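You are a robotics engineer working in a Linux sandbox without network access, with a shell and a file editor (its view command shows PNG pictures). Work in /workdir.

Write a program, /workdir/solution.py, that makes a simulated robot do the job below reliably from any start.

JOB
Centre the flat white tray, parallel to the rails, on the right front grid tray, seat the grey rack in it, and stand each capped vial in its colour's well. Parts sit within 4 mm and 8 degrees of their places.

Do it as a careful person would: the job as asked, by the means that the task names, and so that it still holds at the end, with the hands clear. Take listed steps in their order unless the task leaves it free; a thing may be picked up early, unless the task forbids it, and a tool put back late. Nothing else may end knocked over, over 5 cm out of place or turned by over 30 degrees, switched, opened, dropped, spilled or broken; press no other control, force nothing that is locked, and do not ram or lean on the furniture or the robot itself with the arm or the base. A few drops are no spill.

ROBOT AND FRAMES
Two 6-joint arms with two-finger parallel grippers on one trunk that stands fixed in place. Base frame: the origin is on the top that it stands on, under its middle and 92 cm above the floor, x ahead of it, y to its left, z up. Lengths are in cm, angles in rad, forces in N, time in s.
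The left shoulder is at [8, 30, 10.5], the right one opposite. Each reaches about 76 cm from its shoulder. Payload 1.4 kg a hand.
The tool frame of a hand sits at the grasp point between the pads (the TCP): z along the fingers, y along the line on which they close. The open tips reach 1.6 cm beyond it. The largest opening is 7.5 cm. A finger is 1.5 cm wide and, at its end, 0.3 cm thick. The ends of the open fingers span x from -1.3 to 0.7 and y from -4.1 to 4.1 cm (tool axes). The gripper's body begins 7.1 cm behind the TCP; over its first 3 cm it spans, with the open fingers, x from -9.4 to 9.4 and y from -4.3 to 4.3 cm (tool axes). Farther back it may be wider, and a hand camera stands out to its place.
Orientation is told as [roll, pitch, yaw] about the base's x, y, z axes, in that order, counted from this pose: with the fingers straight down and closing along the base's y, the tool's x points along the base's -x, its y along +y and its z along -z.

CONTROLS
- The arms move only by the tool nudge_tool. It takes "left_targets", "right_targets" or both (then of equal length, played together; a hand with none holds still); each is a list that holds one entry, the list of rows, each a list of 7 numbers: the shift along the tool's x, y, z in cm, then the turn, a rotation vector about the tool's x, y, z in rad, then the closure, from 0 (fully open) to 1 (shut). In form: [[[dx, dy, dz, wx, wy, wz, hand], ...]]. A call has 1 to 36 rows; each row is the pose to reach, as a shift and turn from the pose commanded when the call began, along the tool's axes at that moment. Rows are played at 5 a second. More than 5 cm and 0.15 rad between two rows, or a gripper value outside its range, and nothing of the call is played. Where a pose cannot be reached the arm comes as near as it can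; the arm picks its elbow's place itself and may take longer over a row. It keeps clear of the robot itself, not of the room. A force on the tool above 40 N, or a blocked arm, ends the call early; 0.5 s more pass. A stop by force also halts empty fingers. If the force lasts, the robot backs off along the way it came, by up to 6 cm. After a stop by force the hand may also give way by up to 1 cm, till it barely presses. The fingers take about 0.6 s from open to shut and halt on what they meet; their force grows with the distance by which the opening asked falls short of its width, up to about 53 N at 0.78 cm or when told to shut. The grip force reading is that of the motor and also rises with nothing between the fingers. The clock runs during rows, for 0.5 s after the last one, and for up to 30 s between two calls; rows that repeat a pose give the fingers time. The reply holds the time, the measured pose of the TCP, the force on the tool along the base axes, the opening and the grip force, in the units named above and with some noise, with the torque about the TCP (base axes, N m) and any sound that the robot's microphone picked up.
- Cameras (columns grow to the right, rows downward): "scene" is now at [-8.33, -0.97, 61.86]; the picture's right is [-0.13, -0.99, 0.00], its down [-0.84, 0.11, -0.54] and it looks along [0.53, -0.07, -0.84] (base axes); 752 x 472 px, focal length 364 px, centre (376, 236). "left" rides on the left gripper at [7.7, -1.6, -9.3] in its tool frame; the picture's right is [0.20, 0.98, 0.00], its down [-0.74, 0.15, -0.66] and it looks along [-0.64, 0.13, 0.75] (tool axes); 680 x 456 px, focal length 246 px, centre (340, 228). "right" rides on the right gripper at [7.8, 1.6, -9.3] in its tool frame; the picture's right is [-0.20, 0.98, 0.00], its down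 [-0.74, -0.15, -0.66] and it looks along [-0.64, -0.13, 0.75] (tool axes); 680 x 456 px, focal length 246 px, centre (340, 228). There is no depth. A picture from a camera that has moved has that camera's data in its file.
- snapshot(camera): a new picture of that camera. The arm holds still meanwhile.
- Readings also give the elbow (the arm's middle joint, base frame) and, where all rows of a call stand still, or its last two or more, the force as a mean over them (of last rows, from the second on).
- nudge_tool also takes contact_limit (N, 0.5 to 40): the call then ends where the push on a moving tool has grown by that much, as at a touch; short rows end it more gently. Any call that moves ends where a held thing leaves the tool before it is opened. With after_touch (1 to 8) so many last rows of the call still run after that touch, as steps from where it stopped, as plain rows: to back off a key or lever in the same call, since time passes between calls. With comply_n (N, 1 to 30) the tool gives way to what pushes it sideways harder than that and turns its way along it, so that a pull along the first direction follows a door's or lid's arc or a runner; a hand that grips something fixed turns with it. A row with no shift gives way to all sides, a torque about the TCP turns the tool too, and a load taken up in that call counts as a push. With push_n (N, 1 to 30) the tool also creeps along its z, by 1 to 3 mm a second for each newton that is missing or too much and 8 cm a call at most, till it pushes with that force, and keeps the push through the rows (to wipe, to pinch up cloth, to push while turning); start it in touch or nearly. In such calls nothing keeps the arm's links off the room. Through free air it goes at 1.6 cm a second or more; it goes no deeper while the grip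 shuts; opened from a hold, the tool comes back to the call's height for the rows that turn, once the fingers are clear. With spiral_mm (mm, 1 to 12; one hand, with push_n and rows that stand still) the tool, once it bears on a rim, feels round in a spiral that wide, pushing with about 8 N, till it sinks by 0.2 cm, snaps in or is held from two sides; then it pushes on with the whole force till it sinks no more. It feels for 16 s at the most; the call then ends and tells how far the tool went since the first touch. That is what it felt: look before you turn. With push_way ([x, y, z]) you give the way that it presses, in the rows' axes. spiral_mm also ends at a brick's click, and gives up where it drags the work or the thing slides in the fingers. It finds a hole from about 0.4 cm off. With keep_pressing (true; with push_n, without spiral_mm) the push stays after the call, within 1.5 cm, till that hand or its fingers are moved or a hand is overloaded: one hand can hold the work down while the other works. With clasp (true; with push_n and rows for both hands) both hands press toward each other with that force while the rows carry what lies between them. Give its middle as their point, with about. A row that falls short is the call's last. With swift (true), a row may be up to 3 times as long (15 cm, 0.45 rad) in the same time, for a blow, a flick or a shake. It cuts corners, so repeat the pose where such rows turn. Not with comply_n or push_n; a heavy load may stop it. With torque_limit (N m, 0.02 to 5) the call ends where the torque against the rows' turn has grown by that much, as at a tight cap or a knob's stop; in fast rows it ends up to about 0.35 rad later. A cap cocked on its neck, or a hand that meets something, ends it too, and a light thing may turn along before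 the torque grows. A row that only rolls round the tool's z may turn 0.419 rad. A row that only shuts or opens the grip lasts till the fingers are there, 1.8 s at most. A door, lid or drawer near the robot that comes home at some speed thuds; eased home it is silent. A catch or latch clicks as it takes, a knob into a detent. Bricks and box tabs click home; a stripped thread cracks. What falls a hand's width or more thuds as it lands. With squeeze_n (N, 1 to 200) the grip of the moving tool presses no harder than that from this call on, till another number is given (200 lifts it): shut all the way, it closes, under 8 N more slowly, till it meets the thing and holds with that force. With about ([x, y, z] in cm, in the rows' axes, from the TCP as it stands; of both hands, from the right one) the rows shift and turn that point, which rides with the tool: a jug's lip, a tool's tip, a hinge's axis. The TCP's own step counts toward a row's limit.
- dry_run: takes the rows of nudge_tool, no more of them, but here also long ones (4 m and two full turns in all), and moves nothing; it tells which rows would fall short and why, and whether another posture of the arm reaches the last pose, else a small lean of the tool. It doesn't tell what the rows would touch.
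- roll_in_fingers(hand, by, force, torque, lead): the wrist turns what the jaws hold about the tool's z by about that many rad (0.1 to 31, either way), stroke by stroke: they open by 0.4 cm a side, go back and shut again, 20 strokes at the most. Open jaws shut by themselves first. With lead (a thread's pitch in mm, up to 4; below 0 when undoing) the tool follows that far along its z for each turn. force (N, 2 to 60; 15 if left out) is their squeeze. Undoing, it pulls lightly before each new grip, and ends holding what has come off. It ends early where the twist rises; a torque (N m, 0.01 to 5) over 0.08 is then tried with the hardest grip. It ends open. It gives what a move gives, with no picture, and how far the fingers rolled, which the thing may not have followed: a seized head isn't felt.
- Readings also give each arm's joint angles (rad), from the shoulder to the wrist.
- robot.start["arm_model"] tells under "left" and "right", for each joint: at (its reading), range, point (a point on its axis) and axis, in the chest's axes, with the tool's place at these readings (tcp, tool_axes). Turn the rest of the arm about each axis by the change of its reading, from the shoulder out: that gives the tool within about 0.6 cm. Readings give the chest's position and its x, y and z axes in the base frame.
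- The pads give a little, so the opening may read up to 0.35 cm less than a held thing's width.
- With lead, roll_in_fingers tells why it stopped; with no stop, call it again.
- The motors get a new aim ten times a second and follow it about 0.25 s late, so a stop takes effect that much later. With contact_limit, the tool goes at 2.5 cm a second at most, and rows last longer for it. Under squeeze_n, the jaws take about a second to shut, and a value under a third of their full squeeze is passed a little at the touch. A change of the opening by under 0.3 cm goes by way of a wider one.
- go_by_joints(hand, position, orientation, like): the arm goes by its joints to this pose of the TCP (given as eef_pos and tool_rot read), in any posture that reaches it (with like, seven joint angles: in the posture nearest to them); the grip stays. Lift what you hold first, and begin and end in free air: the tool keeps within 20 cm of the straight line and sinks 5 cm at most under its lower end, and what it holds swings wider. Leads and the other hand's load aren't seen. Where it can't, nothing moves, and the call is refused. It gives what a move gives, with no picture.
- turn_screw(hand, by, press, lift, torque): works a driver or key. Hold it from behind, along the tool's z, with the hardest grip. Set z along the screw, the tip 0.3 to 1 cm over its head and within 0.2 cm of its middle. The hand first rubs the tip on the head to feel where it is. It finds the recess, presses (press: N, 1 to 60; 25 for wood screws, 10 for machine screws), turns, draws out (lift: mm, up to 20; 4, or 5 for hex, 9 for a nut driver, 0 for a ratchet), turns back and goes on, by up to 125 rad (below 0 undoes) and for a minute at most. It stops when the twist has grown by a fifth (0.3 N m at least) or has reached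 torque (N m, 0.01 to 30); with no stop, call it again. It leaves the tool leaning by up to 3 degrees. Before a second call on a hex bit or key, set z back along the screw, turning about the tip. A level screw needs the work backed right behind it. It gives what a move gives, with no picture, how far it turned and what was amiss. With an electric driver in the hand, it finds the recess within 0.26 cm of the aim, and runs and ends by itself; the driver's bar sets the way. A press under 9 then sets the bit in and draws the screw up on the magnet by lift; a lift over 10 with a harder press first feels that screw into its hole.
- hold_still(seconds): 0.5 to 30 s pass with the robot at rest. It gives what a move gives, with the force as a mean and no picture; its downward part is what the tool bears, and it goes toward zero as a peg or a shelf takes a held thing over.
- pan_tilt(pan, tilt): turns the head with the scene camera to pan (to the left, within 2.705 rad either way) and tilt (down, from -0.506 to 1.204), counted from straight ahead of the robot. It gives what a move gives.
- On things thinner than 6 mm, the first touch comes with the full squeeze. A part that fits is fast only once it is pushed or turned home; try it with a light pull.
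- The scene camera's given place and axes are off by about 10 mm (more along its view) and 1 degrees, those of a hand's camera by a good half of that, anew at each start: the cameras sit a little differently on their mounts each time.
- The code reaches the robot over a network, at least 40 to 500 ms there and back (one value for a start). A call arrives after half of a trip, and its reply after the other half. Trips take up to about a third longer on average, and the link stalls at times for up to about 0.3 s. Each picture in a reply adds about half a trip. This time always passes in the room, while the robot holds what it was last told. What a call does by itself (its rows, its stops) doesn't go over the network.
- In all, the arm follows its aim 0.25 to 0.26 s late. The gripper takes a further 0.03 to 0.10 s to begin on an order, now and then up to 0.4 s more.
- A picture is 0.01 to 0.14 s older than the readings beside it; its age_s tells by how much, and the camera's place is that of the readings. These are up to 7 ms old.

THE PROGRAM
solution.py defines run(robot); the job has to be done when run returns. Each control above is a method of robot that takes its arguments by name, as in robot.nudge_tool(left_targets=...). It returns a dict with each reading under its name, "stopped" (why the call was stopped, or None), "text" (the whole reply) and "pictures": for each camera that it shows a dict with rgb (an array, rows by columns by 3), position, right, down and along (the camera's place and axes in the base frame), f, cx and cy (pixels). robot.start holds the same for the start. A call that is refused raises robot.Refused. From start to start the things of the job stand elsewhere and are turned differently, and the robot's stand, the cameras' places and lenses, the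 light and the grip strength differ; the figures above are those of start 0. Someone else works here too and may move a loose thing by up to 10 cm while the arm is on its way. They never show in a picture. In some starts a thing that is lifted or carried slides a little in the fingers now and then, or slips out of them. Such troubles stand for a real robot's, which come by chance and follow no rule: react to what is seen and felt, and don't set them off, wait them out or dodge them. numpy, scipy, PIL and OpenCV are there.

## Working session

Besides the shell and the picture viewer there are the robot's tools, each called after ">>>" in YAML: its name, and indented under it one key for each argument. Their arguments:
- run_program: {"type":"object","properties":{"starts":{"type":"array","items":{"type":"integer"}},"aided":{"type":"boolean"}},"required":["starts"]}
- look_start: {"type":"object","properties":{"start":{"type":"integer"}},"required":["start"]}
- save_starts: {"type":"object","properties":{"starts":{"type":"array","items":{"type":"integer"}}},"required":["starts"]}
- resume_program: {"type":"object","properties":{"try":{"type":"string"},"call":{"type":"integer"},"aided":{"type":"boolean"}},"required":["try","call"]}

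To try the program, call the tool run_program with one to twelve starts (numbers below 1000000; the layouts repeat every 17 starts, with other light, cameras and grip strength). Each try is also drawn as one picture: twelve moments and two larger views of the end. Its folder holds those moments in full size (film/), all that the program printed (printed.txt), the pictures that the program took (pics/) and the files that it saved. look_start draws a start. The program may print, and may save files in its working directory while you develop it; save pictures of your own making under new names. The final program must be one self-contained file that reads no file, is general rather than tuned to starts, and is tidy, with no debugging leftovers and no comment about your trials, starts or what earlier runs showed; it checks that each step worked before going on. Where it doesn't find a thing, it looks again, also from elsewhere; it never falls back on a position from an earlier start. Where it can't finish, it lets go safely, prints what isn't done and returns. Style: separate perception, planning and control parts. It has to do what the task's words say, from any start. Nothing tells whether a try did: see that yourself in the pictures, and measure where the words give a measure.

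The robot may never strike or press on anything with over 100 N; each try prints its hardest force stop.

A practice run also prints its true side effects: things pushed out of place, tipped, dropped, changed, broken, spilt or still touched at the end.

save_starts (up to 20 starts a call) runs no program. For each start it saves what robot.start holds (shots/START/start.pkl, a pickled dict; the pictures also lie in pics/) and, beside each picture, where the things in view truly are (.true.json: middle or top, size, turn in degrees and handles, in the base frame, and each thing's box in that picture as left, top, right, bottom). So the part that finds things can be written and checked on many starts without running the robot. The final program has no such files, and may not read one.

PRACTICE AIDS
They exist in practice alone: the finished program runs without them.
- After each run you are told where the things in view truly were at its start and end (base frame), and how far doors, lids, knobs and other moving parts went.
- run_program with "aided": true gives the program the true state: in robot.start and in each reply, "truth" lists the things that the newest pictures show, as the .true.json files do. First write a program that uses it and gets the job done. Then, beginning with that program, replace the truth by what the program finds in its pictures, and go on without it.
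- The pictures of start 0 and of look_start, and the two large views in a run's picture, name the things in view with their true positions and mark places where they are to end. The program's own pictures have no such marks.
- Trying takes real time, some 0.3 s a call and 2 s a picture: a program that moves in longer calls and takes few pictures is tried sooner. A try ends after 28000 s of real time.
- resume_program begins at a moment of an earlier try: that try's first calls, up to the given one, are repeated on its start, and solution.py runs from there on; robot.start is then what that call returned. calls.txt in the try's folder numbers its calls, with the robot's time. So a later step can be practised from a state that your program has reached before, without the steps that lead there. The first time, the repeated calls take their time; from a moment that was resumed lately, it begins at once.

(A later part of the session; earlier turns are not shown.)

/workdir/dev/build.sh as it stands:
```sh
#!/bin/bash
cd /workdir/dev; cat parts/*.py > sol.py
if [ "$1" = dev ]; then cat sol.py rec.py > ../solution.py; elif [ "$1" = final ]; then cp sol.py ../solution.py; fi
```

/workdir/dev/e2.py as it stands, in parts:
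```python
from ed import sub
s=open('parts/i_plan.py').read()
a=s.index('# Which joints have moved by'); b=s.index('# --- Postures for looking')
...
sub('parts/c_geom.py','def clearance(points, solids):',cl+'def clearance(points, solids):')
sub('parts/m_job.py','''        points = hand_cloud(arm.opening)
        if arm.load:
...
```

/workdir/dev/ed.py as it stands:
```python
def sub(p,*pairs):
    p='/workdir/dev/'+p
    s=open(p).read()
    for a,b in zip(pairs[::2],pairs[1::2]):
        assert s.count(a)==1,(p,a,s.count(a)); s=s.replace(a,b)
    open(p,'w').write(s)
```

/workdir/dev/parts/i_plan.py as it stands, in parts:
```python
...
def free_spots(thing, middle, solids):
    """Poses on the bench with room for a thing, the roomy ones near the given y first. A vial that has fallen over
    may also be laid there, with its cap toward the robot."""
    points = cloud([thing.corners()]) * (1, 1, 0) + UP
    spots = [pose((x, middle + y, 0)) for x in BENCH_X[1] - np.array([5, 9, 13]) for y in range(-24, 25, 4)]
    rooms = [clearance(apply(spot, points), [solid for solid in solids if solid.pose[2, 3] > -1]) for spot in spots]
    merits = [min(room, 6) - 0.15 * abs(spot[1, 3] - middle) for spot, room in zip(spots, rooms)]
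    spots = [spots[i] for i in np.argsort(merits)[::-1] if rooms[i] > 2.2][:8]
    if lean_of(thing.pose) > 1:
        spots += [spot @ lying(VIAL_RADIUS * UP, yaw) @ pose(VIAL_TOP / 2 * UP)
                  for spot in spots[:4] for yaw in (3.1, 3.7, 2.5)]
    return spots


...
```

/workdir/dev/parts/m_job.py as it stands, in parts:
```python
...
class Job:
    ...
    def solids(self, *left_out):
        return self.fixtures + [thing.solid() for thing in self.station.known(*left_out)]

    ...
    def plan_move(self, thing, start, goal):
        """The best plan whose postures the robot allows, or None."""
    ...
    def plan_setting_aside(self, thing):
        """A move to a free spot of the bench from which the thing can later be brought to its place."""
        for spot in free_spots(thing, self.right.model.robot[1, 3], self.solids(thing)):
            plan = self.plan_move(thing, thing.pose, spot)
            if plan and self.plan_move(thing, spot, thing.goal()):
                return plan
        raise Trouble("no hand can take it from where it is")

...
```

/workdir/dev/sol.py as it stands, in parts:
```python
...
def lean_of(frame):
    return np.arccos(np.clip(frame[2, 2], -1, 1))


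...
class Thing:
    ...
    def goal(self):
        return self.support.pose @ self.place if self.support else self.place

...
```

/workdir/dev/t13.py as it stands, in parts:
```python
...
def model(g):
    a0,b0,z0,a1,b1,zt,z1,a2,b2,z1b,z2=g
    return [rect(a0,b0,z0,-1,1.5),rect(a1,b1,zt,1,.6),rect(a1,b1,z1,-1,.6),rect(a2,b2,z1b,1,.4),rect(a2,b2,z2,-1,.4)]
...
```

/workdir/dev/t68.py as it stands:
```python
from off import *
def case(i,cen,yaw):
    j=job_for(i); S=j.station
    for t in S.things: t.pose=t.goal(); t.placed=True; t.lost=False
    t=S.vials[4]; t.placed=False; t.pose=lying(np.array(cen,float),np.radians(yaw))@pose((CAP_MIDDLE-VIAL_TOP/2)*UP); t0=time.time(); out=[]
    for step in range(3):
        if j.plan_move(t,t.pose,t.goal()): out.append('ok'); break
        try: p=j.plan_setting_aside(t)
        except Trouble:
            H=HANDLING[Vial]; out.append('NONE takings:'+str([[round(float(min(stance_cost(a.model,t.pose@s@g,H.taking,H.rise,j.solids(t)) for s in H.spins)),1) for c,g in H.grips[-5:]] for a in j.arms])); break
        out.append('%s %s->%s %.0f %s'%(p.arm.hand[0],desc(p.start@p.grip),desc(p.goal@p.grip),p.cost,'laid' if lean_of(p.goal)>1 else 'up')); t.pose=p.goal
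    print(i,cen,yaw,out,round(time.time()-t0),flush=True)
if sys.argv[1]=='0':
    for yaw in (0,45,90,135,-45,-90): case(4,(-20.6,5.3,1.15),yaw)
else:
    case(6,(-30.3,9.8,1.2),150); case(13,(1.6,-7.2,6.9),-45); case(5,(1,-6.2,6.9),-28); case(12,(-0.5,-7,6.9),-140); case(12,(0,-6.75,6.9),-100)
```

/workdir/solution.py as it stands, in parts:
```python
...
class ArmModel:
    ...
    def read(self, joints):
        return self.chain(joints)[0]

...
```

```bash
cd /workdir/dev && cat parts/a_head.py parts/k_arm.py; cat rec.py; awk 'length>120' parts/*.py
```

```text
"""Set the white tray on the right front grid tray, seat the rack in it and stand the vials in their wells.

Lengths are in cm and angles in rad. Poses are 4 x 4 matrices in the station frame, unless named otherwise. That frame
lies at bench level under the middle of the right front grid tray, with y along the rails and z up. A thing's own
frame lies in the middle of its foot, with y along its length.

The parts of this file: shapes and geometry, perception, planning, control, and the job's steps.
"""
import contextlib
import functools
import itertools
from collections import namedtuple

import cv2
import numpy as np
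from scipy.optimize import linear_sum_assignment
from scipy.spatial import ConvexHull
from scipy.spatial.transform import Rotation

# ======================================================================================================
# Shapes and geometry
# ======================================================================================================

UP = np.array([0.0, 0.0, 1.0])
FINGERS_DOWN = np.diag([-1.0, 1.0, -1.0])
FULL_OPENING = 7.5
TOLERANCE = 0.38
GRIPPER_CENTRE, WRIST_POINT = (-4.4, 0, -9), (-4.4, 0, -16.5)

# The free stretch of the bench, between the rails, the control panel and the equipment at its left end.
BENCH_X, BENCH_Y = (-55, -15.5), (-43, 75)
PANEL_TOP = 10

GRID_TOP = 2.8
GRID_HALF = np.array([11.6, 11.0])
GRID_HOLE_RADIUS = 1.43
GRID_PITCH = np.array([3.645, 3.245, 0])
GRID_HOLES = np.array([GRID_PITCH * (i - 2, j - 2.5, 0) + GRID_TOP * UP for i in range(5) for j in range(6)])

TRAY_HALF, TRAY_INNER_HALF, TRAY_POCKET_HALF = (4.7, 16.1), (3.7, 15.1), (2.65, 14.05)
TRAY_TOP, TRAY_LEDGE, TRAY_FLOOR = 1.8, 1.1, 0.48

RACK_HALF, RACK_TOP = (2.35, 13.7), 2.4
RING_RADII = (1.44, 2.05)
WELL_DEPTH = 1.6
HUES = {"red": 1, "orange": 27, "yellow": 52, "green": 135, "blue": 222, "purple": 265}
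WELLS = {colour: np.array([0, 4.5 * (2.5 - i), RACK_TOP]) for i, colour in enumerate(HUES)}

VIAL_RADIUS, VIAL_TOP = 1.25, 5.25
CAP_MIDDLE = 5.1

# The opaque pieces of a vial: its coloured cap, the crimp below that, and the pale cake at its bottom.
Drum = namedtuple("Drum", "radius low high")
CAP, CRIMP, CAKE = Drum(1.11, 4.99, 5.21), Drum(1.03, 4.3, 4.99), Drum(1.11, 0.14, 1.24)

# An upright box, grown sideways by a radius.
Solid = namedtuple("Solid", "pose half top radius")

TRUNK = [Drum(3.5, 0, 60), Drum(5.5, 0, 5)]

# An arm's base as solids: its column, and the ridge over its foot plate that the robot keeps the hands out of.
ARM_BASE = [((0, 0), 14, 4.8), ((0, 10), 7, 0)]

# ======================================================================================================
# Control
# ======================================================================================================

class Arm:
    """Moves one arm truly to where it is wanted, though its joints are soft and have friction."""

    FRICTION = np.array([0.006, 0.019, 0.013, 0.015, 0.011, 0.013])
    SETTLING, SETTLING_WAYS = 1.4, np.array([1, 1, 1, -1, 1, 1])
    ROWS_A_CALL = 36

    def __init__(self, robot, hand):
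        self.robot, self.hand = robot, hand
        self.model = ArmModel(robot.start["arm_model"][hand], robot.start["chest position"])
        self.note(robot.start)
        self.forget_aim()
        self.opening = FULL_OPENING
        self.verdicts = {}
        self.viewfinder = View(robot.start["pictures"][hand])
        self.mount = inverse(self.model.read(self.joints)) @ self.viewfinder.camera
        self.load, self.grip, self.origin = None, None, None

    @property
    def tool(self):
        return self.model.tool(self.joints)

    def note(self, reply):
        """Take in a reply's readings. The tool's pose is read more finely than the joints are."""
        axes = Rotation.from_euler("xyz", reply[f"{self.hand}_tool_rot"]).as_matrix() @ FINGERS_DOWN
        rough = np.array(reply[f"{self.hand}_joint angles"])[self.model.used]
        self.joints = self.model.joints_reading(pose(reply[f"{self.hand}_eef_pos"], axes), rough)
        self.width = reply[f"{self.hand}_width"]

    def look(self):
        return self.set_in_station(View(self.robot.snapshot(camera=self.hand)["pictures"][self.hand]), self.joints)

    def set_in_station(self, view, joints):
        """Give a view of this hand its true camera pose, and mark what the gripper covers."""
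        tool = self.model.tool(joints)
        view.camera = tool @ self.mount
        view.set_gripper([apply(tool, hull) for hull in gripper_hulls(self.width)])
        return view

    def would_show(self, joints, points):
        return self.set_in_station(self.viewfinder, joints).shows(points)

    def calibrated_by(self, looks, station):
        """Learn the camera's mount and the arm's errors from (view, joints). Tells whether enough of them agree."""
        mount = find_mount([view for view, _ in looks], self.mount)
        if mount is None:
            return False
        self.mount = mount
        for spread in (loose(3, 0.08), loose(0.4, 0.015)):
            seen = [(joints, station.sighting(self.set_in_station(view, joints), mount, spread))
                    for view, joints in looks]
            sightings = [(joints, *sighting) for joints, sighting in seen if sighting]
            if len(sightings) < 3:
                return False
            left = self.model.learn(sightings)
        return (left < 5).sum() > 4

    def stride(self, before, after):
        """How far the tool moves between two postures, weighing its turn as a row's limits do."""
        return gap(self.model.read(before), self.model.read(after), 33)

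    def rows(self, aims):
        """The rows that lead from the present aim through these joint angles; their turn may pass half a circle."""
        start, rows, before = inverse(self.model.read(self.aim)), [], np.zeros(3)
        for aim in aims:
            change = change_between(np.eye(4), start @ self.model.read(aim))
            before = min(change[3:], change[3:] - 2 * np.pi * unit(change[3:]), key=lambda way: length(way - before))
            rows.append(np.r_[change[:3], before, 1 - self.opening / FULL_OPENING].tolist())
        return rows

    def play(self, aims, **options):
        """Aim the motors at these joint angles, one after the other."""
        aims, steps = list(np.clip(aims, *self.model.stops)), []
        for before, after in zip([self.aim] + aims, aims):
            steps += list(np.linspace(before, after, 2 + int(self.stride(before, after) / 4.6))[1:])
        while steps:
            rows = list(itertools.takewhile(lambda row: length(row[3:6]) < 2.9, self.rows(steps[:self.ROWS_A_CALL])))
            reply = self.robot.nudge_tool(**{f"{self.hand}_targets": [rows]}, **options)
            self.aim, steps = steps[len(rows) - 1], steps[len(rows):]
            self.note(reply)
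            self.check_arrival(reply)

    def check_arrival(self, reply):
        cut_short = any("out of reach" in key for key in reply)
        if cut_short or reply["stopped"] or self.stride(self.aim, self.joints) > 5:
            self.forget_aim()
            reason = "out of reach" if cut_short else reply["stopped"] or "held back"
            raise (OutOfReach if cut_short else Trouble)(f"the {self.hand} arm did not get there: {reason}")

    def allows(self, aims):
        """Whether the robot, which keeps clear of itself, would follow these aims."""
        picked = np.unique(np.linspace(0, len(aims) - 1, self.ROWS_A_CALL).round().astype(int))
        rows = self.rows(np.clip(aims, *self.model.stops)[picked])
        return not any("fall short" in remark for remark in self.robot.dry_run(**{f"{self.hand}_targets": [rows]}))

    def aims_along(self, path, lead, settling):
        """Aims that lead the joints along a path: beyond it by this share of what friction holds each of them back,
        and at last at the middle of that play, so that the arm stands still. Settling, the joints back off by so
        many times that much and all come in from the same sides, which repeats well."""
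        at, ways, aims, end = self.joints, np.zeros(6), [], path[-1] + self.bias
        for joints in path:
            turning = abs(joints - at) > 0.002
            ways, at = np.where(turning, np.sign(joints - at), ways), np.where(turning, joints, at)
            aims.append(joints + self.bias + lead * ways * self.FRICTION)
        if settling:
            aims[-1:] = [end - self.SETTLING_WAYS * (settling * self.FRICTION + 0.006)] * 2
            aims += [end + self.SETTLING_WAYS * (self.FRICTION - left) for left in (0.0056, 0.0028, 0.0008, 0)]
        return aims + [aims[-1], end]

    def follow(self, path, settling=0.0):
        """Lead the joints along a path, with less play around it where the robot's own body leaves no room."""
        for lead, backing in dict.fromkeys([(1, settling), (1, 0), (0, 0)]):
            aims = self.aims_along(path, lead, backing)
            if self.allows(aims):
                self.play(aims)
                if backing:
                    self.allow_for_miss(path[-1])
                return
        raise OutOfReach(f"the {self.hand} arm would meet the robot's own body")

    def allow_for_miss(self, joints, most=0.05):
        self.bias = np.clip(self.bias + np.clip(0.85 * (joints - self.joints), -most, most), -0.05, 0.05)

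    def reach(self, tool, tolerance):
        """Go straight to a pose in free air, and settle there until within tolerance sideways."""
        path = line(self.model, self.joints, tool)
        for effort in (1, 1, 1.1, 1.25, 1.4, 1.6, 1.8):
            self.follow(path, self.SETTLING * min(effort, 1.4))
            path = path[-1:]
            if length(change_between(self.tool, tool) * (1, 1, 0.3, 3, 3, 3)) < tolerance * effort:
                return
        if gap(self.tool, tool) > 0.7:
            self.forget_aim()
            raise Trouble(f"the {self.hand} hand fell short of its aim")

    def lower(self, tool, step=0.4):
        """Go gently down to a pose, checking the course shortly before it, and aiming a little deeper where the
        tool lags. Tells whether it got there."""
        if self.tool[2, 3] > tool[2, 3] + 1.8:
            path = line(self.model, self.joints, raised(tool, 1.2), step)
            self.follow(path)
            self.allow_for_miss(path[-1], 0.015)
        path, deeper = line(self.model, self.joints, tool, step), 0.0
        for _ in range(3):
            self.follow(path)
            lag = self.tool[2, 3] - tool[2, 3]
            if lag < 0.25:
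                break
            deeper += min(0.8 * lag, 0.4)
            path = [self.model.nearest_joints(raised(tool, -deeper), path[-1])]
        return lag < 0.4

    def feel_down(self):
        """Go down until something is touched, to the bench at the most."""
        path = line(self.model, self.joints, at_height(self.tool, 2.0), 0.5)
        with contextlib.suppress(Trouble):
            self.play([joints + self.bias for joints in path], contact_limit=10)

    def lift(self, height):
        """Rise straight up, or aslant where the robot's own body is in the way. Returns the pose aimed at."""
        start = self.tool
        for aside in (0 * UP, *compass(4)):
            lifted = pose(aside + height * UP) @ start
            with contextlib.suppress(OutOfReach):
                self.follow(line(self.model, self.joints, lifted, 0.8))
                return lifted
        raise Trouble(f"the {self.hand} hand cannot rise")

    def may_take(self, joints):
        """Whether the robot would let the arm down into this posture with some play."""
        key = tuple(joints.round(2))
        if key not in self.verdicts:
            shifts = [0.45 * aside + height * UP for height in (8, 5, 3, 1.3, -0.4) for aside in compass(4)]
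            trials = [self.model.nearest_joints(pose(shift) @ self.model.tool(joints), joints) for shift in shifts]
            self.verdicts[key] = self.allows([*np.linspace(self.aim, trials[0], 9)[1:-1], *trials])
        return self.verdicts[key]

    def set_opening(self, opening, **options):
        self.opening = opening
        self.play([self.aim] * 3, **options)

    def grasp(self, thing, point):
        """Shut the fingers, which centres this point of the thing between them."""
        self.set_opening(0, squeeze_n=HANDLING[type(thing)].squeeze)
        held = inverse(self.tool) @ thing.pose
        held[1, 3] -= apply(held, point)[1]
        self.load, self.grip, self.origin = thing, inverse(held), thing.pose

    def holds(self):
        least, most = HANDLING[type(self.load)].widths if self.load else (0, 0)
        return least < self.width < most

    def release(self):
        """Stop pressing, open the fingers and rise clear of the load."""
        thing, handling = self.load, HANDLING[type(self.load)]
        self.bias = np.zeros(6)
        self.play([self.joints] * 2)
        thing.pose, self.load = self.tool @ inverse(self.grip), None
        self.set_opening(handling.leaving)
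        self.lift(handling.rise + 0.5)

    def forget_aim(self):
        """After a move was cut short, the motors' aim is only known to be near the joints."""
        self.aim, self.aim_is_known, self.bias = self.joints, False, np.zeros(6)

    def renew_aim(self):
        """In free air an unknown aim can be set anew; where the robot refuses that, it is left for later."""
        if self.aim_is_known:
            return
        aim, read = self.joints, self.model.read(self.joints)
        with contextlib.suppress(self.robot.Refused):
            reply = self.robot.go_by_joints(
                hand=self.hand, position=read[:3, 3].tolist(),
                orientation=Rotation.from_matrix(read[:3, :3] @ FINGERS_DOWN).as_euler("xyz").tolist(),
                like=np.insert(aim, np.flatnonzero(~self.model.used), 0).tolist())
            self.aim, self.aim_is_known, self.bias = aim, True, np.zeros(6)
            self.note(reply)
            self.check_arrival(reply)




# ---- development only ----
import pickle, sys, time, traceback
np.set_printoptions(precision=2, suppress=True, linewidth=200)
class Recorder:
    def __init__(self, robot):
        self._robot, self.start, self.Refused, self.calls, self.truth = robot, robot.start, robot.Refused, [], {}
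        self._keep(robot.start); self.pics = 0; self.t0 = time.time()
    def _keep(self, reply):
        for t in reply.get("truth") or []:
            self.truth[t["name"].split()[0].split("-")[0]] = dict(t, call=len(self.calls))
    def __getattr__(self, name):
        def call(**kw):
            if len(self.calls) > 1800 or time.time() - self.t0 > 5400: raise RuntimeError("dev guard")
            try:
                reply = getattr(self._robot, name)(**kw)
            except self.Refused as e:
                self.calls.append((name, kw, str(e))); raise
            slim = dict(reply); slim["pictures"] = {k: {a: b for a, b in v.items() if a != "rgb"} for k, v in (reply.get("pictures") or {}).items()}
            self.calls.append((name, kw, slim)); self._keep(reply)
            return reply
        return call
    def save(self):
        pickle.dump((self.start, self.calls), open("log.pkl", "wb"))
_run = run
def run(robot):
    robot = Recorder(robot); out = open("trace.txt", "w")
    def say(*a): print(len(robot.calls), *" ".join(map(str, a)).split(), file=out, flush=True)
    def key(t): return {"white": "flat"}.get(t.name.split()[0], t.name.split()[0])
    def true(t):
        e, g = robot.truth.get(key(t)), robot.truth.get("central")
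        return e and g and "T %s z%s f%s y%d t%s" % (np.array(e["centre"][:2]) - g["centre"][:2], e["centre"][2], e["foot_top_z"][0], e["yaw"] + 90, e["tilt"])
    def d(T): c = change_between(np.eye(4), T); return np.r_[c[:3], np.degrees(c[3:])]
    def wrap(cls, name, after=None, before=None):
        f = getattr(cls, name, None)
        if f is None: return
        def g(self, *a, **k):
                if before: say(name, *before(self, *a, **k))
            r = f(self, *a, **k)
                if after: say("  " + name, *after(r, self, *a, **k))
            return r
        setattr(cls, name, g)
    last = {}
    for c in (Tray, Rack, Vial):
        def w(f=c.fit):
            def g(s, *a, **k): r = f(s, *a, **k); last[r.pose.tobytes()] = (r.agreeing, round(r.share, 2)); last[0] = max(last.get(0, (0, 0)), (r.agreeing, round(r.share, 2))); return r
            return g
        c.fit = w()
    def show(t): b = last.pop(0, 0); return (t.name.split()[0], d(t.pose), last.get(t.pose.tobytes()) or ("none", b), true(t))
    wrap(Station, "track", lambda r, s, v, t, *a: (r, *show(t)))
    wrap(Station, "locate", lambda r, s, v, t, *a: (r, *show(t)))
    wrap(Station, "follow_held", lambda r, s, v, t, tool, grip: (*show(t), "SLID" * int(gap(t.pose, tool @ inverse(grip), 3) > 0.3)))
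    wrap(Station, "judge", lambda r, s, v, t: (t.name, t.placed))
    wrap(Station, "fit", lambda r, s, *a, **k: ("grid", r is not None and d(r.pose)))
    wrap(Arm, "reach", lambda r, s, T, tol: (tol, change_between(T, s.tool)[:3]))
    wrap(Arm, "lower", lambda r, s, T, *a: (r, change_between(T, s.tool)[:3], "z", T[2, 3].round(2), robot.calls[-1][2][s.hand + "_wrist_force"]))
    wrap(Arm, "allows", lambda r, s, *a: None if r else ("NOT", sys._getframe(2).f_code.co_name, sys._getframe(3).f_code.co_name))
    wrap(Arm, "grasp", lambda r, s, *a: (s.width,))
    wrap(ArmModel, "learn", lambda r, s, *a: (r.round(1), s.errors[:3], np.degrees(s.errors[3:12]).round(1)))
    def desc(T): y = yaw_of(T); return "%d/%d" % (round(np.degrees(y)), round(np.degrees(turn_vector(FINGERS_DOWN @ turn(-y * UP) @ T[:3, :3])[1])))
    wrap(Job, "pick", before=lambda s, t, p: (p.arm.hand, t.name, desc(t.pose @ p.grip), p.grip[:2, 3], p.aside, round(p.cost, 1), "===="))
    wrap(Job, "carry", lambda r, s, arm, *a: (desc(arm.tool),))
    wrap(Job, "set_down", before=lambda s, arm, T: (d(T), "----"))
    wrap(Job, "search", before=lambda s, t: (t.name,))
    import builtins
    def log_print(*a, **k):
        if "file" not in k: say("!!!!", *a); a = (len(robot.calls), *a)
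        builtins.print(*a, **k)
    globals()["print"] = log_print; Job.attempt.__globals__["print"] = log_print
    try: _run(robot)
    except Exception: traceback.print_exc(limit=-4)
    robot.save()
```

```bash
cd /workdir/dev && cp -r parts parts_v6 && python3 - <<'E'
from ed import sub
sub('parts/m_job.py', '''        """A move to a free spot of the bench from which the thing can later be brought to its place."""
        for spot in free_spots(thing, self.right.model.robot[1, 3], self.solids(thing)):
            plan = self.plan_move(thing, thing.pose, spot)
            if plan and self.plan_move(thing, spot, thing.goal()):
''','''        """A move to a free spot of the bench from which the thing can later be brought to its place or, if it is
        laid there, be stood up."""
        spots = free_spots(thing, self.right.model.robot[1, 3], self.solids(thing))
        for spot in spots:
            plan = self.plan_move(thing, thing.pose, spot)
            onward = spots[:3] if lean_of(spot) > 1 else [thing.goal()]
            if plan and any(self.plan_move(thing, spot, goal) for goal in onward):
''')
sub('parts/i_plan.py','for yaw in (3.1, 3.7, 2.5)]','for yaw in (3.1, 3.9, 2.3)]')
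E
bash build.sh; timeout 550 python3 t68.py 0
```

```text
4 (-20.6, 5.3, 1.15) 0 ['l 0/0->-137/0 12 laid', 'r 43/-38->-45/52 12 up', 'ok'] 20
4 (-20.6, 5.3, 1.15) 45 ['l 45/0->-137/0 12 laid', 'r 43/-38->-45/52 12 up', 'ok'] 21
4 (-20.6, 5.3, 1.15) 90 ['l -90/-38->30/52 13 up', 'ok'] 6
4 (-20.6, 5.3, 1.15) 135 ['l -45/-38->30/52 13 up', 'ok'] 6
4 (-20.6, 5.3, 1.15) -45 ['l -45/0->-137/0 12 laid', 'r 43/-38->-45/52 12 up', 'ok'] 21
4 (-20.6, 5.3, 1.15) -90 ['r 90/-38->-45/52 13 up', 'ok'] 6
```

```bash
cd /workdir/dev && cat parts/f_things.py parts/g_world.py
```

```text
# --- The hand's own fingers ---------------------------------------------------------------------------

def straight_edge(start, end, brighter, count):
    start, end = np.array(start, float), np.array(end, float)
    return outline(np.linspace(start, end, count + 2)[1:-1], unit(end - start), np.array(brighter, float))


def open_fingers_outline():
    y = FULL_OPENING / 2 + 0.03
    finger = np.concatenate([
        straight_edge((0.72, y + 0.23, 1.6), (0.87, y + 0.64, -1.31), (0, 1, 0), 10),
        straight_edge((0.87, y + 0.64, -1.31), (1.07, y + 2.155, -5.4), (0, 1, 0), 20),
        straight_edge((0.72, y, 1.6), (0.72, y + 0.23, 1.6), UP, 3),
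        straight_edge((0.72, y, 1.6), (-0.6, y, 1.6), UP, 5),
        straight_edge((-1.776, y, 0), (-4.172, y, -3.5), (-1, 0, 1), 25)])
    return np.concatenate([finger, finger * (1, -1, 1)]) - 0.08 * UP


def find_mount(views, nominal):
    """A hand camera's true pose in the tool frame, from the open fingers' outline in several pictures, or None."""
    view, image, model = views[0], np.mean([view.grey for view in views], 0), open_fingers_outline()
    tool = view.camera @ inverse(nominal)
    view.set_gripper([])

    def contrast(shift):
        profiles = edge_profiles(image, view.project(apply(tool, model[::2] + shift)), 4)[2]
        return np.tanh((profiles[:, -1] - profiles[:, 0]) / 30).mean()

    shift = np.zeros(3)
    for step, count in ((0.3, 8), (0.1, 4)):
        shift = max(shift + step * np.array(list(itertools.product(range(-count, count + 1), repeat=3))), key=contrast)
    fit = fit_pose(view, lambda frame, reach: find_edges(view, image, model, frame, reach, 8),
                   Belief(tool @ pose(shift), loose(0.6, 0.012)))
    return inverse(fit.pose) @ view.camera if fit.share > 0.6 else None


# --- White tray ---------------------------------------------------------------------------------------

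def tray_outline(eye):
    """The tray's edges that show from this point of its frame: the rim's outside and the walls facing the eye."""
    steps = [(TRAY_HALF, 0.02, TRAY_TOP - 0.03, -1), (TRAY_INNER_HALF, 0, TRAY_TOP - 0.03, 1),
             (TRAY_INNER_HALF, 0, TRAY_LEDGE, -1), (TRAY_POCKET_HALF, 0, TRAY_LEDGE, 1),
             (TRAY_POCKET_HALF, 0, TRAY_FLOOR, -1)]
    lines = []
    for (half, inset, height, brighter), axis, sign in itertools.product(steps, (0, 1), (-1, 1)):
        out, along = sign * np.eye(3)[axis], np.eye(3)[1 - axis] * (half[1 - axis] - 0.7)
        middle = out * (half[axis] - inset) + height * UP
        line = straight_edge(middle - along, middle + along, brighter * out, 14 if axis else 36)
        lines.append(line if half is TRAY_HALF else line[unit(eye - line[:, 0]) @ out < -0.25])
    return np.concatenate(lines)


def fit_tray(view, belief, bodies):
    def edges_at(frame, reach):
        return find_edges(view, view.grey, tray_outline(apply(inverse(frame), view.eye)), frame, reach, 7, bodies)

    return fit_pose(view, edges_at, belief)


def tray_guesses(view, centre, half, yaws, cell=0.25):
    """Level poses around a point at which the picture shows a plain bright oblong of the tray's size, best first."""
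    def mean_over(image, size, shift=(0, 0)):
        blurred = cv2.blur(image, (int(size[1] / cell) | 1, int(size[0] / cell) | 1))
        return np.roll(blurred, (-round(shift[0] / cell), -round(shift[1] / cell)), (0, 1))

    (a, b), guesses = TRAY_HALF, []
    for yaw in yaws:
        image, valid, points = view.from_above(view.grey, raised(flat_pose(*centre, yaw), TRAY_TOP),
                                               (half + a, half + b), cell)
        valid = cv2.erode(valid.astype(np.float32), np.ones((5, 5)))
        across, along = [np.tanh((np.roll(image, -2, axis) - np.roll(image, 2, axis)) / 40) * valid for axis in (0, 1)]
        score = sum(-sign * (0.3 * mean_over(across, (0, 2 * b - 2), (sign * a, 0))
                             + 0.2 * mean_over(along, (2 * a - 2, 0), (0, sign * b))) for sign in (-1, 1))
        score -= mean_over((image < 110) * valid + abs(along), (2 * a - 1, 2 * b - 6))
        guesses += [(score[tuple(at)], flat_pose(*points[tuple(at)][:2], centre[2], yaw))
                    for at in peaks(score, 9, 0.1)[:2]]
    return [guess for _, guess in sorted(guesses, key=lambda entry: -entry[0])[:4]]


# --- Rack ---------------------------------------------------------------------------------------------

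def fit_rack(view, belief, bodies):
    rings = [(view.tint(colour), np.r_[circles(well, RING_RADII[0], 24), circles(well, RING_RADII[1], 32, -1)])
             for colour, well in WELLS.items()]

    def edges_at(frame, reach):
        return joined(find_edges(view, tint, ring, frame, reach, 12, bodies) for tint, ring in rings)

    return fit_pose(view, edges_at, belief)


def rack_guesses(view, centre, half, cell=0.2):
    """The level pose around a point, if any, at which the picture shows the row of coloured rings."""
    radius = np.hypot(*np.mgrid[-12:13, -12:13]) * cell
    ring, hole = (radius > RING_RADII[0]) & (radius < RING_RADII[1]), radius < 0.9
    kernel = (ring / ring.sum() - 0.4 * hole / hole.sum()).astype(np.float32)
    level, responses = pose(centre + RACK_TOP * UP), {}
    for colour in HUES:
        image, valid, points = view.from_above(view.coloured(colour), level, (half + 14,) * 2, cell)
        responses[colour] = cv2.filter2D(image * valid, -1, kernel)
    yaws = np.radians(np.arange(-180, 180, 1.5))
    ways = np.c_[-np.sin(yaws), np.cos(yaws)]
    best, best_score = [], 1.2
    for colour, response in responses.items():
        for at in peaks(response, 11, 0.3)[:3]:
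            middles = at - ways * WELLS[colour][1] / cell
            score = sum(sample(responses[other], (middles + ways * well[1] / cell)[None, :, ::-1])[0]
                        for other, well in WELLS.items())
            if score.max() > best_score:
                place = points[0, 0, :2] + cell * middles[score.argmax()]
                best, best_score = [flat_pose(*place, centre[2], yaws[score.argmax()])], score.max()
    return best


# --- Vials --------------------------------------------------------------------------------------------

def rims(drum, eye, count):
    """Of a drum's two rims as seen from a point: what shows of them, and the part of that on its silhouette."""
    ways = np.tile(compass(count), (2, 1))
    both = circles([drum.low * UP, drum.high * UP], drum.radius, count, -1)
    side_shows = ((eye - both[:, 0]) * ways).sum(1) > 0
    face_shows = np.repeat([eye[2] < drum.low, eye[2] > drum.high], count)
    return both[side_shows | face_shows], both[side_shows != face_shows]


def fit_vial(view, colour, belief, bodies):
    """Fit a vial, first by its cap's colour and then by all its rims."""
    tint, tones = view.tint(colour), 16 * np.sqrt(view.rgb + 10)

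    def edges_at(frame, reach):
        eye = apply(inverse(frame), view.eye)
        groups = [find_edges(view, tint, rims(CAP, eye, 40)[1], frame, reach, 2.5, bodies)]
        if reach < 5:
            head, crimp = apply(frame, cylinder(CAP.radius, CRIMP.low, CAP.high)), rims(CRIMP, eye, 28)[0]
            groups += [find_edges(view, tones, crimp[crimp[:, 0, 2] < CRIMP.high], frame, reach, 7, bodies),
                       find_edges(view, tones, rims(CAKE, eye, 28)[0], frame, reach, 7, [head, *bodies])]
        return joined(groups)

    fit = fit_pose(view, edges_at, belief)
    return fit if cap_agrees(view, colour, fit.pose, bodies) else fit._replace(agreeing=0, share=0.0)


def cap_agrees(view, colour, vial, bodies):
    """Whether what shows of the top of a vial's cap, away from the hand's shadow, has this colour."""
    top = apply(vial, 0.55 * CAP.radius * compass(8) + CAP.high * UP)
    top = top[view.shows(top, bodies) & (unit(view.eye - top) @ vial[:3, 2] > 0.25) & (length(view.eye - top) > 14)]
    columns, rows = view.project(top).round().astype(int).T
    return 2 * view.coloured(colour)[rows, columns].sum() >= len(top)


Patch = namedtuple("Patch", "place span area hue chroma")


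def patches(view, mask, height):
    """A mask's patches, with the place, the widest span and the level area that they would have at this height."""
    _, labels, stats, middles = cv2.connectedComponentsWithStats(mask.astype(np.uint8))
    found = []
    for label in 1 + np.flatnonzero(stats[1:, 4] >= 8):
        place, beside, below = view.on_level(middles[label] + [[0, 0], [1, 0], [0, 1]], height)
        rays = view.rays(cv2.convexHull(cv2.findNonZero((labels == label).astype(np.uint8))).reshape(-1, 2))
        found.append(Patch(place, length(rays - rays[:, None]).max() * length(place - view.eye),
                           stats[label, 4] * length(np.cross(beside - place, below - place)),
                           np.median(wrapped(view.hsv[..., 0][labels == label] - 150, 360)) + 150,
                           np.median(view.chroma[labels == label])))
    return found


def cap_places(view, colour, height, rack):
    """Where a cap of this colour may be at this height. The rack's rings have the same colours."""
    caps = [patch.place for patch in patches(view, view.coloured(colour), height)
            if 0.7 < patch.span / (2 * CAP.radius) < 1.35]
    over_rack = view.on_level(view.project(np.reshape(caps, (-1, 3))), RACK_TOP, rack)
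    return list(itertools.compress(caps, length(over_rack - WELLS[colour]) > RING_RADII[1] + 0.3))


def lying(cap, yaw):
    """The pose of a vial that lies on its side with its cap at this point."""
    return flat_pose(*cap, yaw) @ pose((-CAP_MIDDLE, 0, 0), turn((0, np.pi / 2, 0)))


def over_bench(x, y):
    return BENCH_X[0] < x < -GRID_HALF[0] and BENCH_Y[0] < y < BENCH_Y[1]


def find_caps(view, bodies):
    """Poses of the vials that stand on the bench beside these bodies, by colour, from an overview."""
    caps = [patch for patch in patches(view, view.vivid(), CAP_MIDDLE) if 1.2 < patch.area < 10
            and patch.chroma > 40 and over_bench(*patch.place[:2])
            and view.shows(view.on_level(view.project([patch.place]), 0), bodies)]
    off_hue = np.reshape([abs(cap.hue - hue) for cap in caps for hue in HUES.values()], (-1, len(HUES)))
    doubt = np.array([0.1 * abs(cap.place[1] - 10) + 2 * abs(cap.area - 5) + 600 / cap.chroma for cap in caps])
    pairs = zip(*linear_sum_assignment(np.where(off_hue < 20, off_hue + doubt[:, None], 100)))
    return {list(HUES)[j]: pose(caps[i].place - CAP_MIDDLE * UP) for i, j in pairs if off_hue[i, j] < 20}


# --- What is known of the station ---------------------------------------------------------------------

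class Thing:
    """A part of the job: its shape, where it belongs on its support, and where it was last seen."""

    radius = 0.0
    first_tolerance, last_tolerance = 0.2, TOLERANCE
    least_agreeing, least_shown, sure_share = 40, 0.7, 1.0
    close_spread = resting(0.2, 0.02)
    held_spread = np.array([0.3, 0.05, 0.3, 0.04, 0.1, 0.02])
    slides, slide_proof = list(itertools.product((0, 0.7), (0, -0.15, 0.15))), 1.4

    def __init__(self, name, support, place):
        self.name, self.support, self.place = name, support, pose(place)
        self.pose, self.lost, self.placed, self.has_fallen = self.goal(), True, False, False
        self.goal_height = self.pose[2, 3]
        self.tolerance = self.first_tolerance
        self.tries, self.seatings, self.failed_grips = 0, 0, []

    def supports(self):
        return [self.support] + self.support.supports() if self.support else []

    def is_due(self):
        return all(support.placed for support in self.supports())

    def goal(self):
        return self.support.pose @ self.place if self.support else self.place

    def belongs_near(self, where):
        return gap(where, self.goal(), 0) < 2

    def solid(self):
        return Solid(self.pose, self.half, self.top, self.radius)

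    def corners(self):
        return box(self.half, self.top)

    def alike(self, other):
        """Of the poses that look the same as the thing's own, the one nearest to another."""
        return self.pose

    def shift_from(self, other):
        return gap(self.alike(other), other, 5)

    def sits(self):
        change = change_between(self.goal(), self.alike(self.goal()))
        return (length(change[:2]) < self.tolerance and abs(change[2]) < 0.35 and length(change[3:5]) < 0.05
                and abs(change[5]) < 0.13 * self.tolerance)

    def shows_in(self, view):
        return view.shows(apply(self.pose, self.corners())).mean() > self.least_shown

    def note_seating(self):
        """Early seatings are asked for more than the job's tolerance, to allow for errors of sight."""
        self.tolerance = min(self.first_tolerance + 0.03 * self.seatings, self.last_tolerance)
        self.seatings, self.has_fallen = self.seatings + 1, False

    def note_fall(self, last_held):
        self.pose, self.has_fallen = at_height(last_held, GRID_TOP / 2), True
        self.doubt_supports()

    def doubt_supports(self):
        for support in self.supports():
            support.placed = False

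    def is_hindered_by(self, other):
        """Whether another thing lies on this one or takes up its place."""
        room = [self.solid(), self.solid()._replace(pose=self.goal())]
        return other not in self.supports() and clearance(apply(other.pose, cloud([other.corners()])), room) < 0.3

    def trusts(self, fit):
        return fit.share >= 0.4 and fit.agreeing >= self.least_agreeing

    def upsets(self, view, guesses, half):
        """Beliefs for the thing lying askew, as after a fall, where it was guessed to be level."""
        top = pose(self.top * UP)
        for guess, roll in itertools.product(guesses, (0, -0.3, 0.3)):
            yield Belief(guess @ top @ pose(-self.top * UP @ turn((0, -roll, 0)), turn((0, roll, 0))),
                         loose(1, 0.1), top, FAR_REACHES)

    def grip_at_width(self, grip, width):
        """The grip as the fingers' opening tells it."""
        return grip


class Tray(Thing):
    """From close by, little shows where the tray lies along its own length."""

    half, top = TRAY_HALF, TRAY_TOP
    close_spread = Thing.close_spread * (1, 0.01, 1, 1, 1, 1)
    held_spread = np.array([0.003, 0.02, 0.003, 0.02, 0.02, 0.01])
    slides = Thing.slides[:3]

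    def fit(self, view, belief, bodies):
        return fit_tray(view, belief, bodies)

    def guesses(self, view, centre, half):
        rough = tray_guesses(view, centre, half, np.radians(np.arange(-45, 46, 3)))
        return [guess @ pose((0, along, 0)) for guess in rough for along in (0, -1.2, 1.2)]

    def grip_at_width(self, grip, width):
        """Once it has slid past its ledge, the tray hangs by its narrower rim."""
        outward = np.sign(grip[0, 3]) * (TRAY_HALF[0] - width / 2) - grip[0, 3]
        return pose((outward, 0, abs(outward))) @ grip if abs(outward) > 0.3 else grip


class Rack(Thing):
    """Once the rack is down in the tray's pocket, that keeps it in its place."""

    half, top = RACK_HALF, RACK_TOP
    first_tolerance, last_tolerance = 0.32, 0.46

    def fit(self, view, belief, bodies):
        return fit_rack(view, belief, bodies)

    def guesses(self, view, centre, half):
        return rack_guesses(view, centre, half)


class Vial(Thing):
    """Once a vial is down in its well, that centres it more finely than the cameras can tell."""

    half, top, radius = (0, 0), VIAL_TOP, VIAL_RADIUS
    first_tolerance, last_tolerance = 0.6, 0.8
    least_agreeing, least_shown, sure_share = 25, 0.99, 0.58
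    held_spread = np.array([0.2, 0.01, 0.2, 0.003, 0.1, 0.003])
    slides, slide_proof = list(itertools.product((0, 0.9, 1.8), (0, -0.3, 0.3))), 2.2

    def __init__(self, colour, rack):
        super().__init__(f"{colour} vial", rack, WELLS[colour] - WELL_DEPTH * UP)
        self.colour = colour

    def corners(self):
        return cylinder(VIAL_RADIUS, 0, VIAL_TOP)

    def alike(self, other):
        return self.pose @ flat_pose(0, 0, 0, yaw_of(inverse(self.pose) @ other))

    def fit(self, view, belief, bodies):
        return fit_vial(view, self.colour, belief, bodies)

    def trusts(self, fit):
        """A vial stays on the bench or the grid trays, and only in a well can it sink into its supports."""
        x, y, _ = fit.pose[:3, 3]
        right_end = -(TRAY_HALF if abs(x) < TRAY_HALF[0] else GRID_HALF)[1]
        on_grids = abs(x) < GRID_HALF[0] and right_end < y < 3 * GRID_HALF[1]
        sunk = clearance(apply(fit.pose, [0.6 * UP]), [below.solid() for below in self.supports() if below.placed]) == 0
        in_well = length(apply(self.support.pose, list(WELLS.values()))[:, :2] - (x, y)).min() < 0.8
        return super().trusts(fit) and (over_bench(x, y) or on_grids) and (in_well or not sunk)

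    def caps(self, view, centre, half):
        caps = cap_places(view, self.colour, centre[2], self.support.pose)
        return [cap for cap in caps if length(cap - centre) < half]

    def guesses(self, view, centre, half):
        standing = [pose(cap - CAP_MIDDLE * UP) for cap in self.caps(view, centre + CAP_MIDDLE * UP, half)]
        return [self.goal(), *standing] if self.seatings else standing

    def upsets(self, view, guesses, half):
        """Beliefs for the vial leaning or lying on the bench or on what is higher. That shows only from nearby."""
        for level, standing in itertools.product((0, GRID_TOP, self.goal_height + 1), (True, False)):
            centre = at_height(guesses[0], level + (CAP_MIDDLE if standing else VIAL_RADIUS))[:3, 3]
            spread = np.array([0.5, 0.5, 0.8 if level else 0.1, *((0.1, 0.1, 0.01) if standing else (0.01, 0.01, 0.2))])
            for cap in self.caps(view, centre, half):
                if length(cap - view.eye) < 32 and (cap[0] > BENCH_X[1] or not level):
                    turned = [lying(cap, yaw) for yaw in np.radians(range(0, 360, 20))]
                    for guess in [pose(cap - CAP_MIDDLE * UP)] if standing else turned:
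                        yield Belief(guess, spread, inverse(guess) @ pose(cap))


class Station:
    """The grid trays and the job's things."""

    def __init__(self):
        self.grids = []
        self.tray = Tray("white tray", None, GRID_TOP * UP)
        self.rack = Rack("grey rack", self.tray, TRAY_FLOOR * UP)
        self.vials = [Vial(colour, self.rack) for colour in HUES]
        self.things = [self.tray, self.rack] + self.vials

    def known(self, *left_out):
        return [thing for thing in self.things if not thing.lost and thing not in left_out]

    def unplaced(self):
        return [thing for thing in self.things if not (thing.placed and thing.is_due())]

    def next_thing(self, most_tries):
        """The thing to see to next: a lost one, else one that is due or is in that one's way. Or None."""
        due = [thing for thing in self.unplaced() if (thing.lost or thing.is_due()) and thing.tries < most_tries]
        thing = min(due, key=lambda thing: thing.tries - 2.5 * thing.lost, default=None)
        if thing is None or thing.lost or thing.sits():
            return thing
        others = [other for other in self.known(thing) if other in self.unplaced() and other.tries < most_tries]
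        return next(filter(thing.is_hindered_by, reversed(others)), thing)

    def bodies(self, *left_out):
        """The corners of the things that may hide others."""
        return [apply(thing.pose, thing.corners()) for thing in self.known(*left_out)]

    def found_in(self, view):
        """Find the grid trays in a view given in the robot's frame. Returns that frame's pose in the station as
        this camera has it, or None."""
        grids = find_grids(view)
        if not grids:
            return None
        rough = inverse(grids[0])
        view.camera = rough @ view.camera
        fit, self.grids = fit_grids(view, [rough @ grid for grid in grids], np.eye(4), loose(2, 0.03), 0.6)
        return fit and inverse(fit.pose) @ rough

    def fit(self, view):
        return fit_grids(view, self.grids, np.eye(4), loose(0.3, 0.01), 0.03, self.bodies())[0]

    def pose_in(self, view):
        """The station's own pose as this view has it; as it is believed, where the grid trays do not show."""
        fit = self.fit(view)
        return fit.pose if fit else np.eye(4)

    def ties(self, view):
        """Correct a view's camera pose by the grid trays in it. Tells whether they show."""
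        fit = self.fit(view)
        if fit:
            view.move_by(inverse(fit.pose))
        return fit is not None

    def best_pose(self, view, thing, usual, unusual=(), likely=True):
        """The pose that fits best from the usual beliefs, unless an unusual one does clearly better, or far better
        where those are not likely; or None."""
        best, best_merit = None, 0
        for beliefs, weight in ((usual, 1), (unusual, 0.72 if likely else 0.45)):
            for fit in filter(thing.trusts, (thing.fit(view, belief, self.bodies(thing)) for belief in beliefs)):
                if weight * merit_of(fit) > best_merit:
                    best, best_merit = fit, weight * merit_of(fit)
            if best and best.share > 0.85:
                break
        return best and best.pose

    def track(self, view, thing, spread):
        """Refine a thing's pose, known within spread. Tells whether the view shows it there."""
        return self.note(thing, self.best_pose(view, thing, [Belief(thing.pose, spread, levelled(thing.pose))]))

    def follow_held(self, view, thing, tool, grip):
        """Set a held thing's pose: as the grip has it, unless the view clearly shows that it has slid."""
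        held, pads, bodies = tool @ inverse(grip), grip @ pose(UP), self.bodies(thing)
        fit = thing.fit(view, Belief(held, 0.15 * thing.held_spread, pads, NEAR_REACHES), bodies)
        if fit.share < 0.85:
            spots = [pads @ offset((0, 0, -down, 0, pivot, 0)) for down, pivot in thing.slides]
            beliefs = [Belief(held @ pads @ inverse(spot), thing.held_spread, spot, FAR_REACHES) for spot in spots]
            slid = max((thing.fit(view, belief, bodies) for belief in beliefs), key=merit_of)
            if merit_of(slid) > thing.slide_proof * merit_of(fit):
                fit = slid
        thing.pose = fit.pose if thing.trusts(fit) else held

    def find(self, view, thing, expected, half):
        """The pose of a thing that the view shows resting within half of an expected pose, or None."""
        belief = Belief(expected, resting(1, 0.05), levelled(expected))
        unmoved = max((thing.fit(view, belief._replace(reaches=reaches), self.bodies(thing))
                       for reaches in (NEAR_REACHES, belief.reaches, FAR_REACHES)), key=merit_of)
        if thing.trusts(unmoved) and unmoved.share > thing.sure_share:
            return unmoved.pose
        guesses = [expected] + [
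            guess for height in (0, thing.goal_height)
            for guess in thing.guesses(view, at_height(expected, height)[:3, 3], half)
            if any((abs(guess - grid)[:2, 3] < GRID_HALF).all() for grid in self.grids) == (height > 0)]
        return self.best_pose(view, thing, [Belief(guess, belief.spread, levelled(guess)) for guess in guesses],
                              thing.upsets(view, guesses, half), thing.has_fallen or thing.tries > 3)

    @staticmethod
    def note(thing, found):
        if found is not None:
            thing.pose, thing.lost = found, False
        return found is not None

    def locate(self, view, thing, half):
        """Find a thing within half of its last pose, and note the new one. Tells whether the view shows it."""
        return self.note(thing, self.find(view, thing, thing.pose, half))

    def notices_moves(self, view, thing):
        """Tell whether another vial has been moved into the neighbourhood of a thing, and note where it stands."""
        for vial in (vial for vial in self.known(thing) if vial in self.vials and not vial.placed):
            found = self.find(view, vial, vial.pose, 12)
            if found is not None and gap(found, vial.pose, 0) > 2 and gap(found, thing.pose, 0) < 15:
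                return self.note(vial, found)
        return False

    def survey(self, view):
        """Look over the whole station for the things whose place is not known."""
        for thing, centre, half in ((self.tray, (0, -20, 0), 25), (self.rack, (-25, 0, 0), 45)):
            if thing.lost:
                self.note(thing, self.find(view, thing, pose(centre), half))
        if not self.rack.lost:
            caps = find_caps(view, self.bodies(*self.vials))
            for vial in self.vials:
                if vial.lost and not (view.eye[2] < 40 and self.locate(view, vial, 80)):
                    self.note(vial, caps.get(vial.colour))

    def goal_in(self, view, thing):
        """A thing's place as this view has it."""
        if thing.support is not self.rack:
            return self.pose_in(view) @ thing.goal()
        if not (self.track(view, self.rack, loose(0.3, 0.01)) or self.locate(view, self.rack, 3)):
            self.rack.lost, self.rack.placed = True, False
            raise Trouble("the rack was not seen in its place")
        return thing.goal()

    def judge(self, view, thing):
        """Note whether a thing sits in its place."""
        thing.lost = not self.locate(view, thing, 12)
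        thing.placed = not thing.lost and thing.sits()
        if thing.placed:
            thing.tolerance = thing.last_tolerance

    def judge_in_rack(self, view, vial):
        self.goal_in(view, vial)
        self.judge(view, vial)

    def sighting(self, view, mount, spread):
        """The true pose of the tool that carries this view's camera, and its covariance; or None."""
        fit, self.grids = fit_grids(view, self.grids, match_holes(view, self.grids, spread), loose(1, 0.03), 0.05)
        if fit is None:
            return None
        tool = inverse(fit.pose) @ view.camera @ inverse(mount)
        to_tool = np.eye(6)
        to_tool[:3, 3:] = np.cross(tool[:3, 3], np.eye(3))
        return tool, to_tool @ np.linalg.inv(fit.information + 1e-3 * np.eye(6)) @ to_tool.T
```

```bash
cd /workdir/dev && awk 'length>120' parts/*.py; bash build.sh final && python3 - <<'E'
import ast,re
src=open('/workdir/solution.py').read()
t=ast.parse(src)
names=[n.name for n in ast.walk(t) if isinstance(n,(ast.FunctionDef,ast.ClassDef))]
for n in t.body:
    if isinstance(n,ast.Assign):
        for x in ast.walk(n.targets[0]):
            if isinstance(x,ast.Name): names.append(x.id)
print([n for n in set(names) if len(re.findall(r'\b'+n+r'\b',src))<2])
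print(len(src.splitlines()), 'open(' in src, 'pickle' in src, 'truth' in src)
E
```

```text
[]
1928 False False False
```

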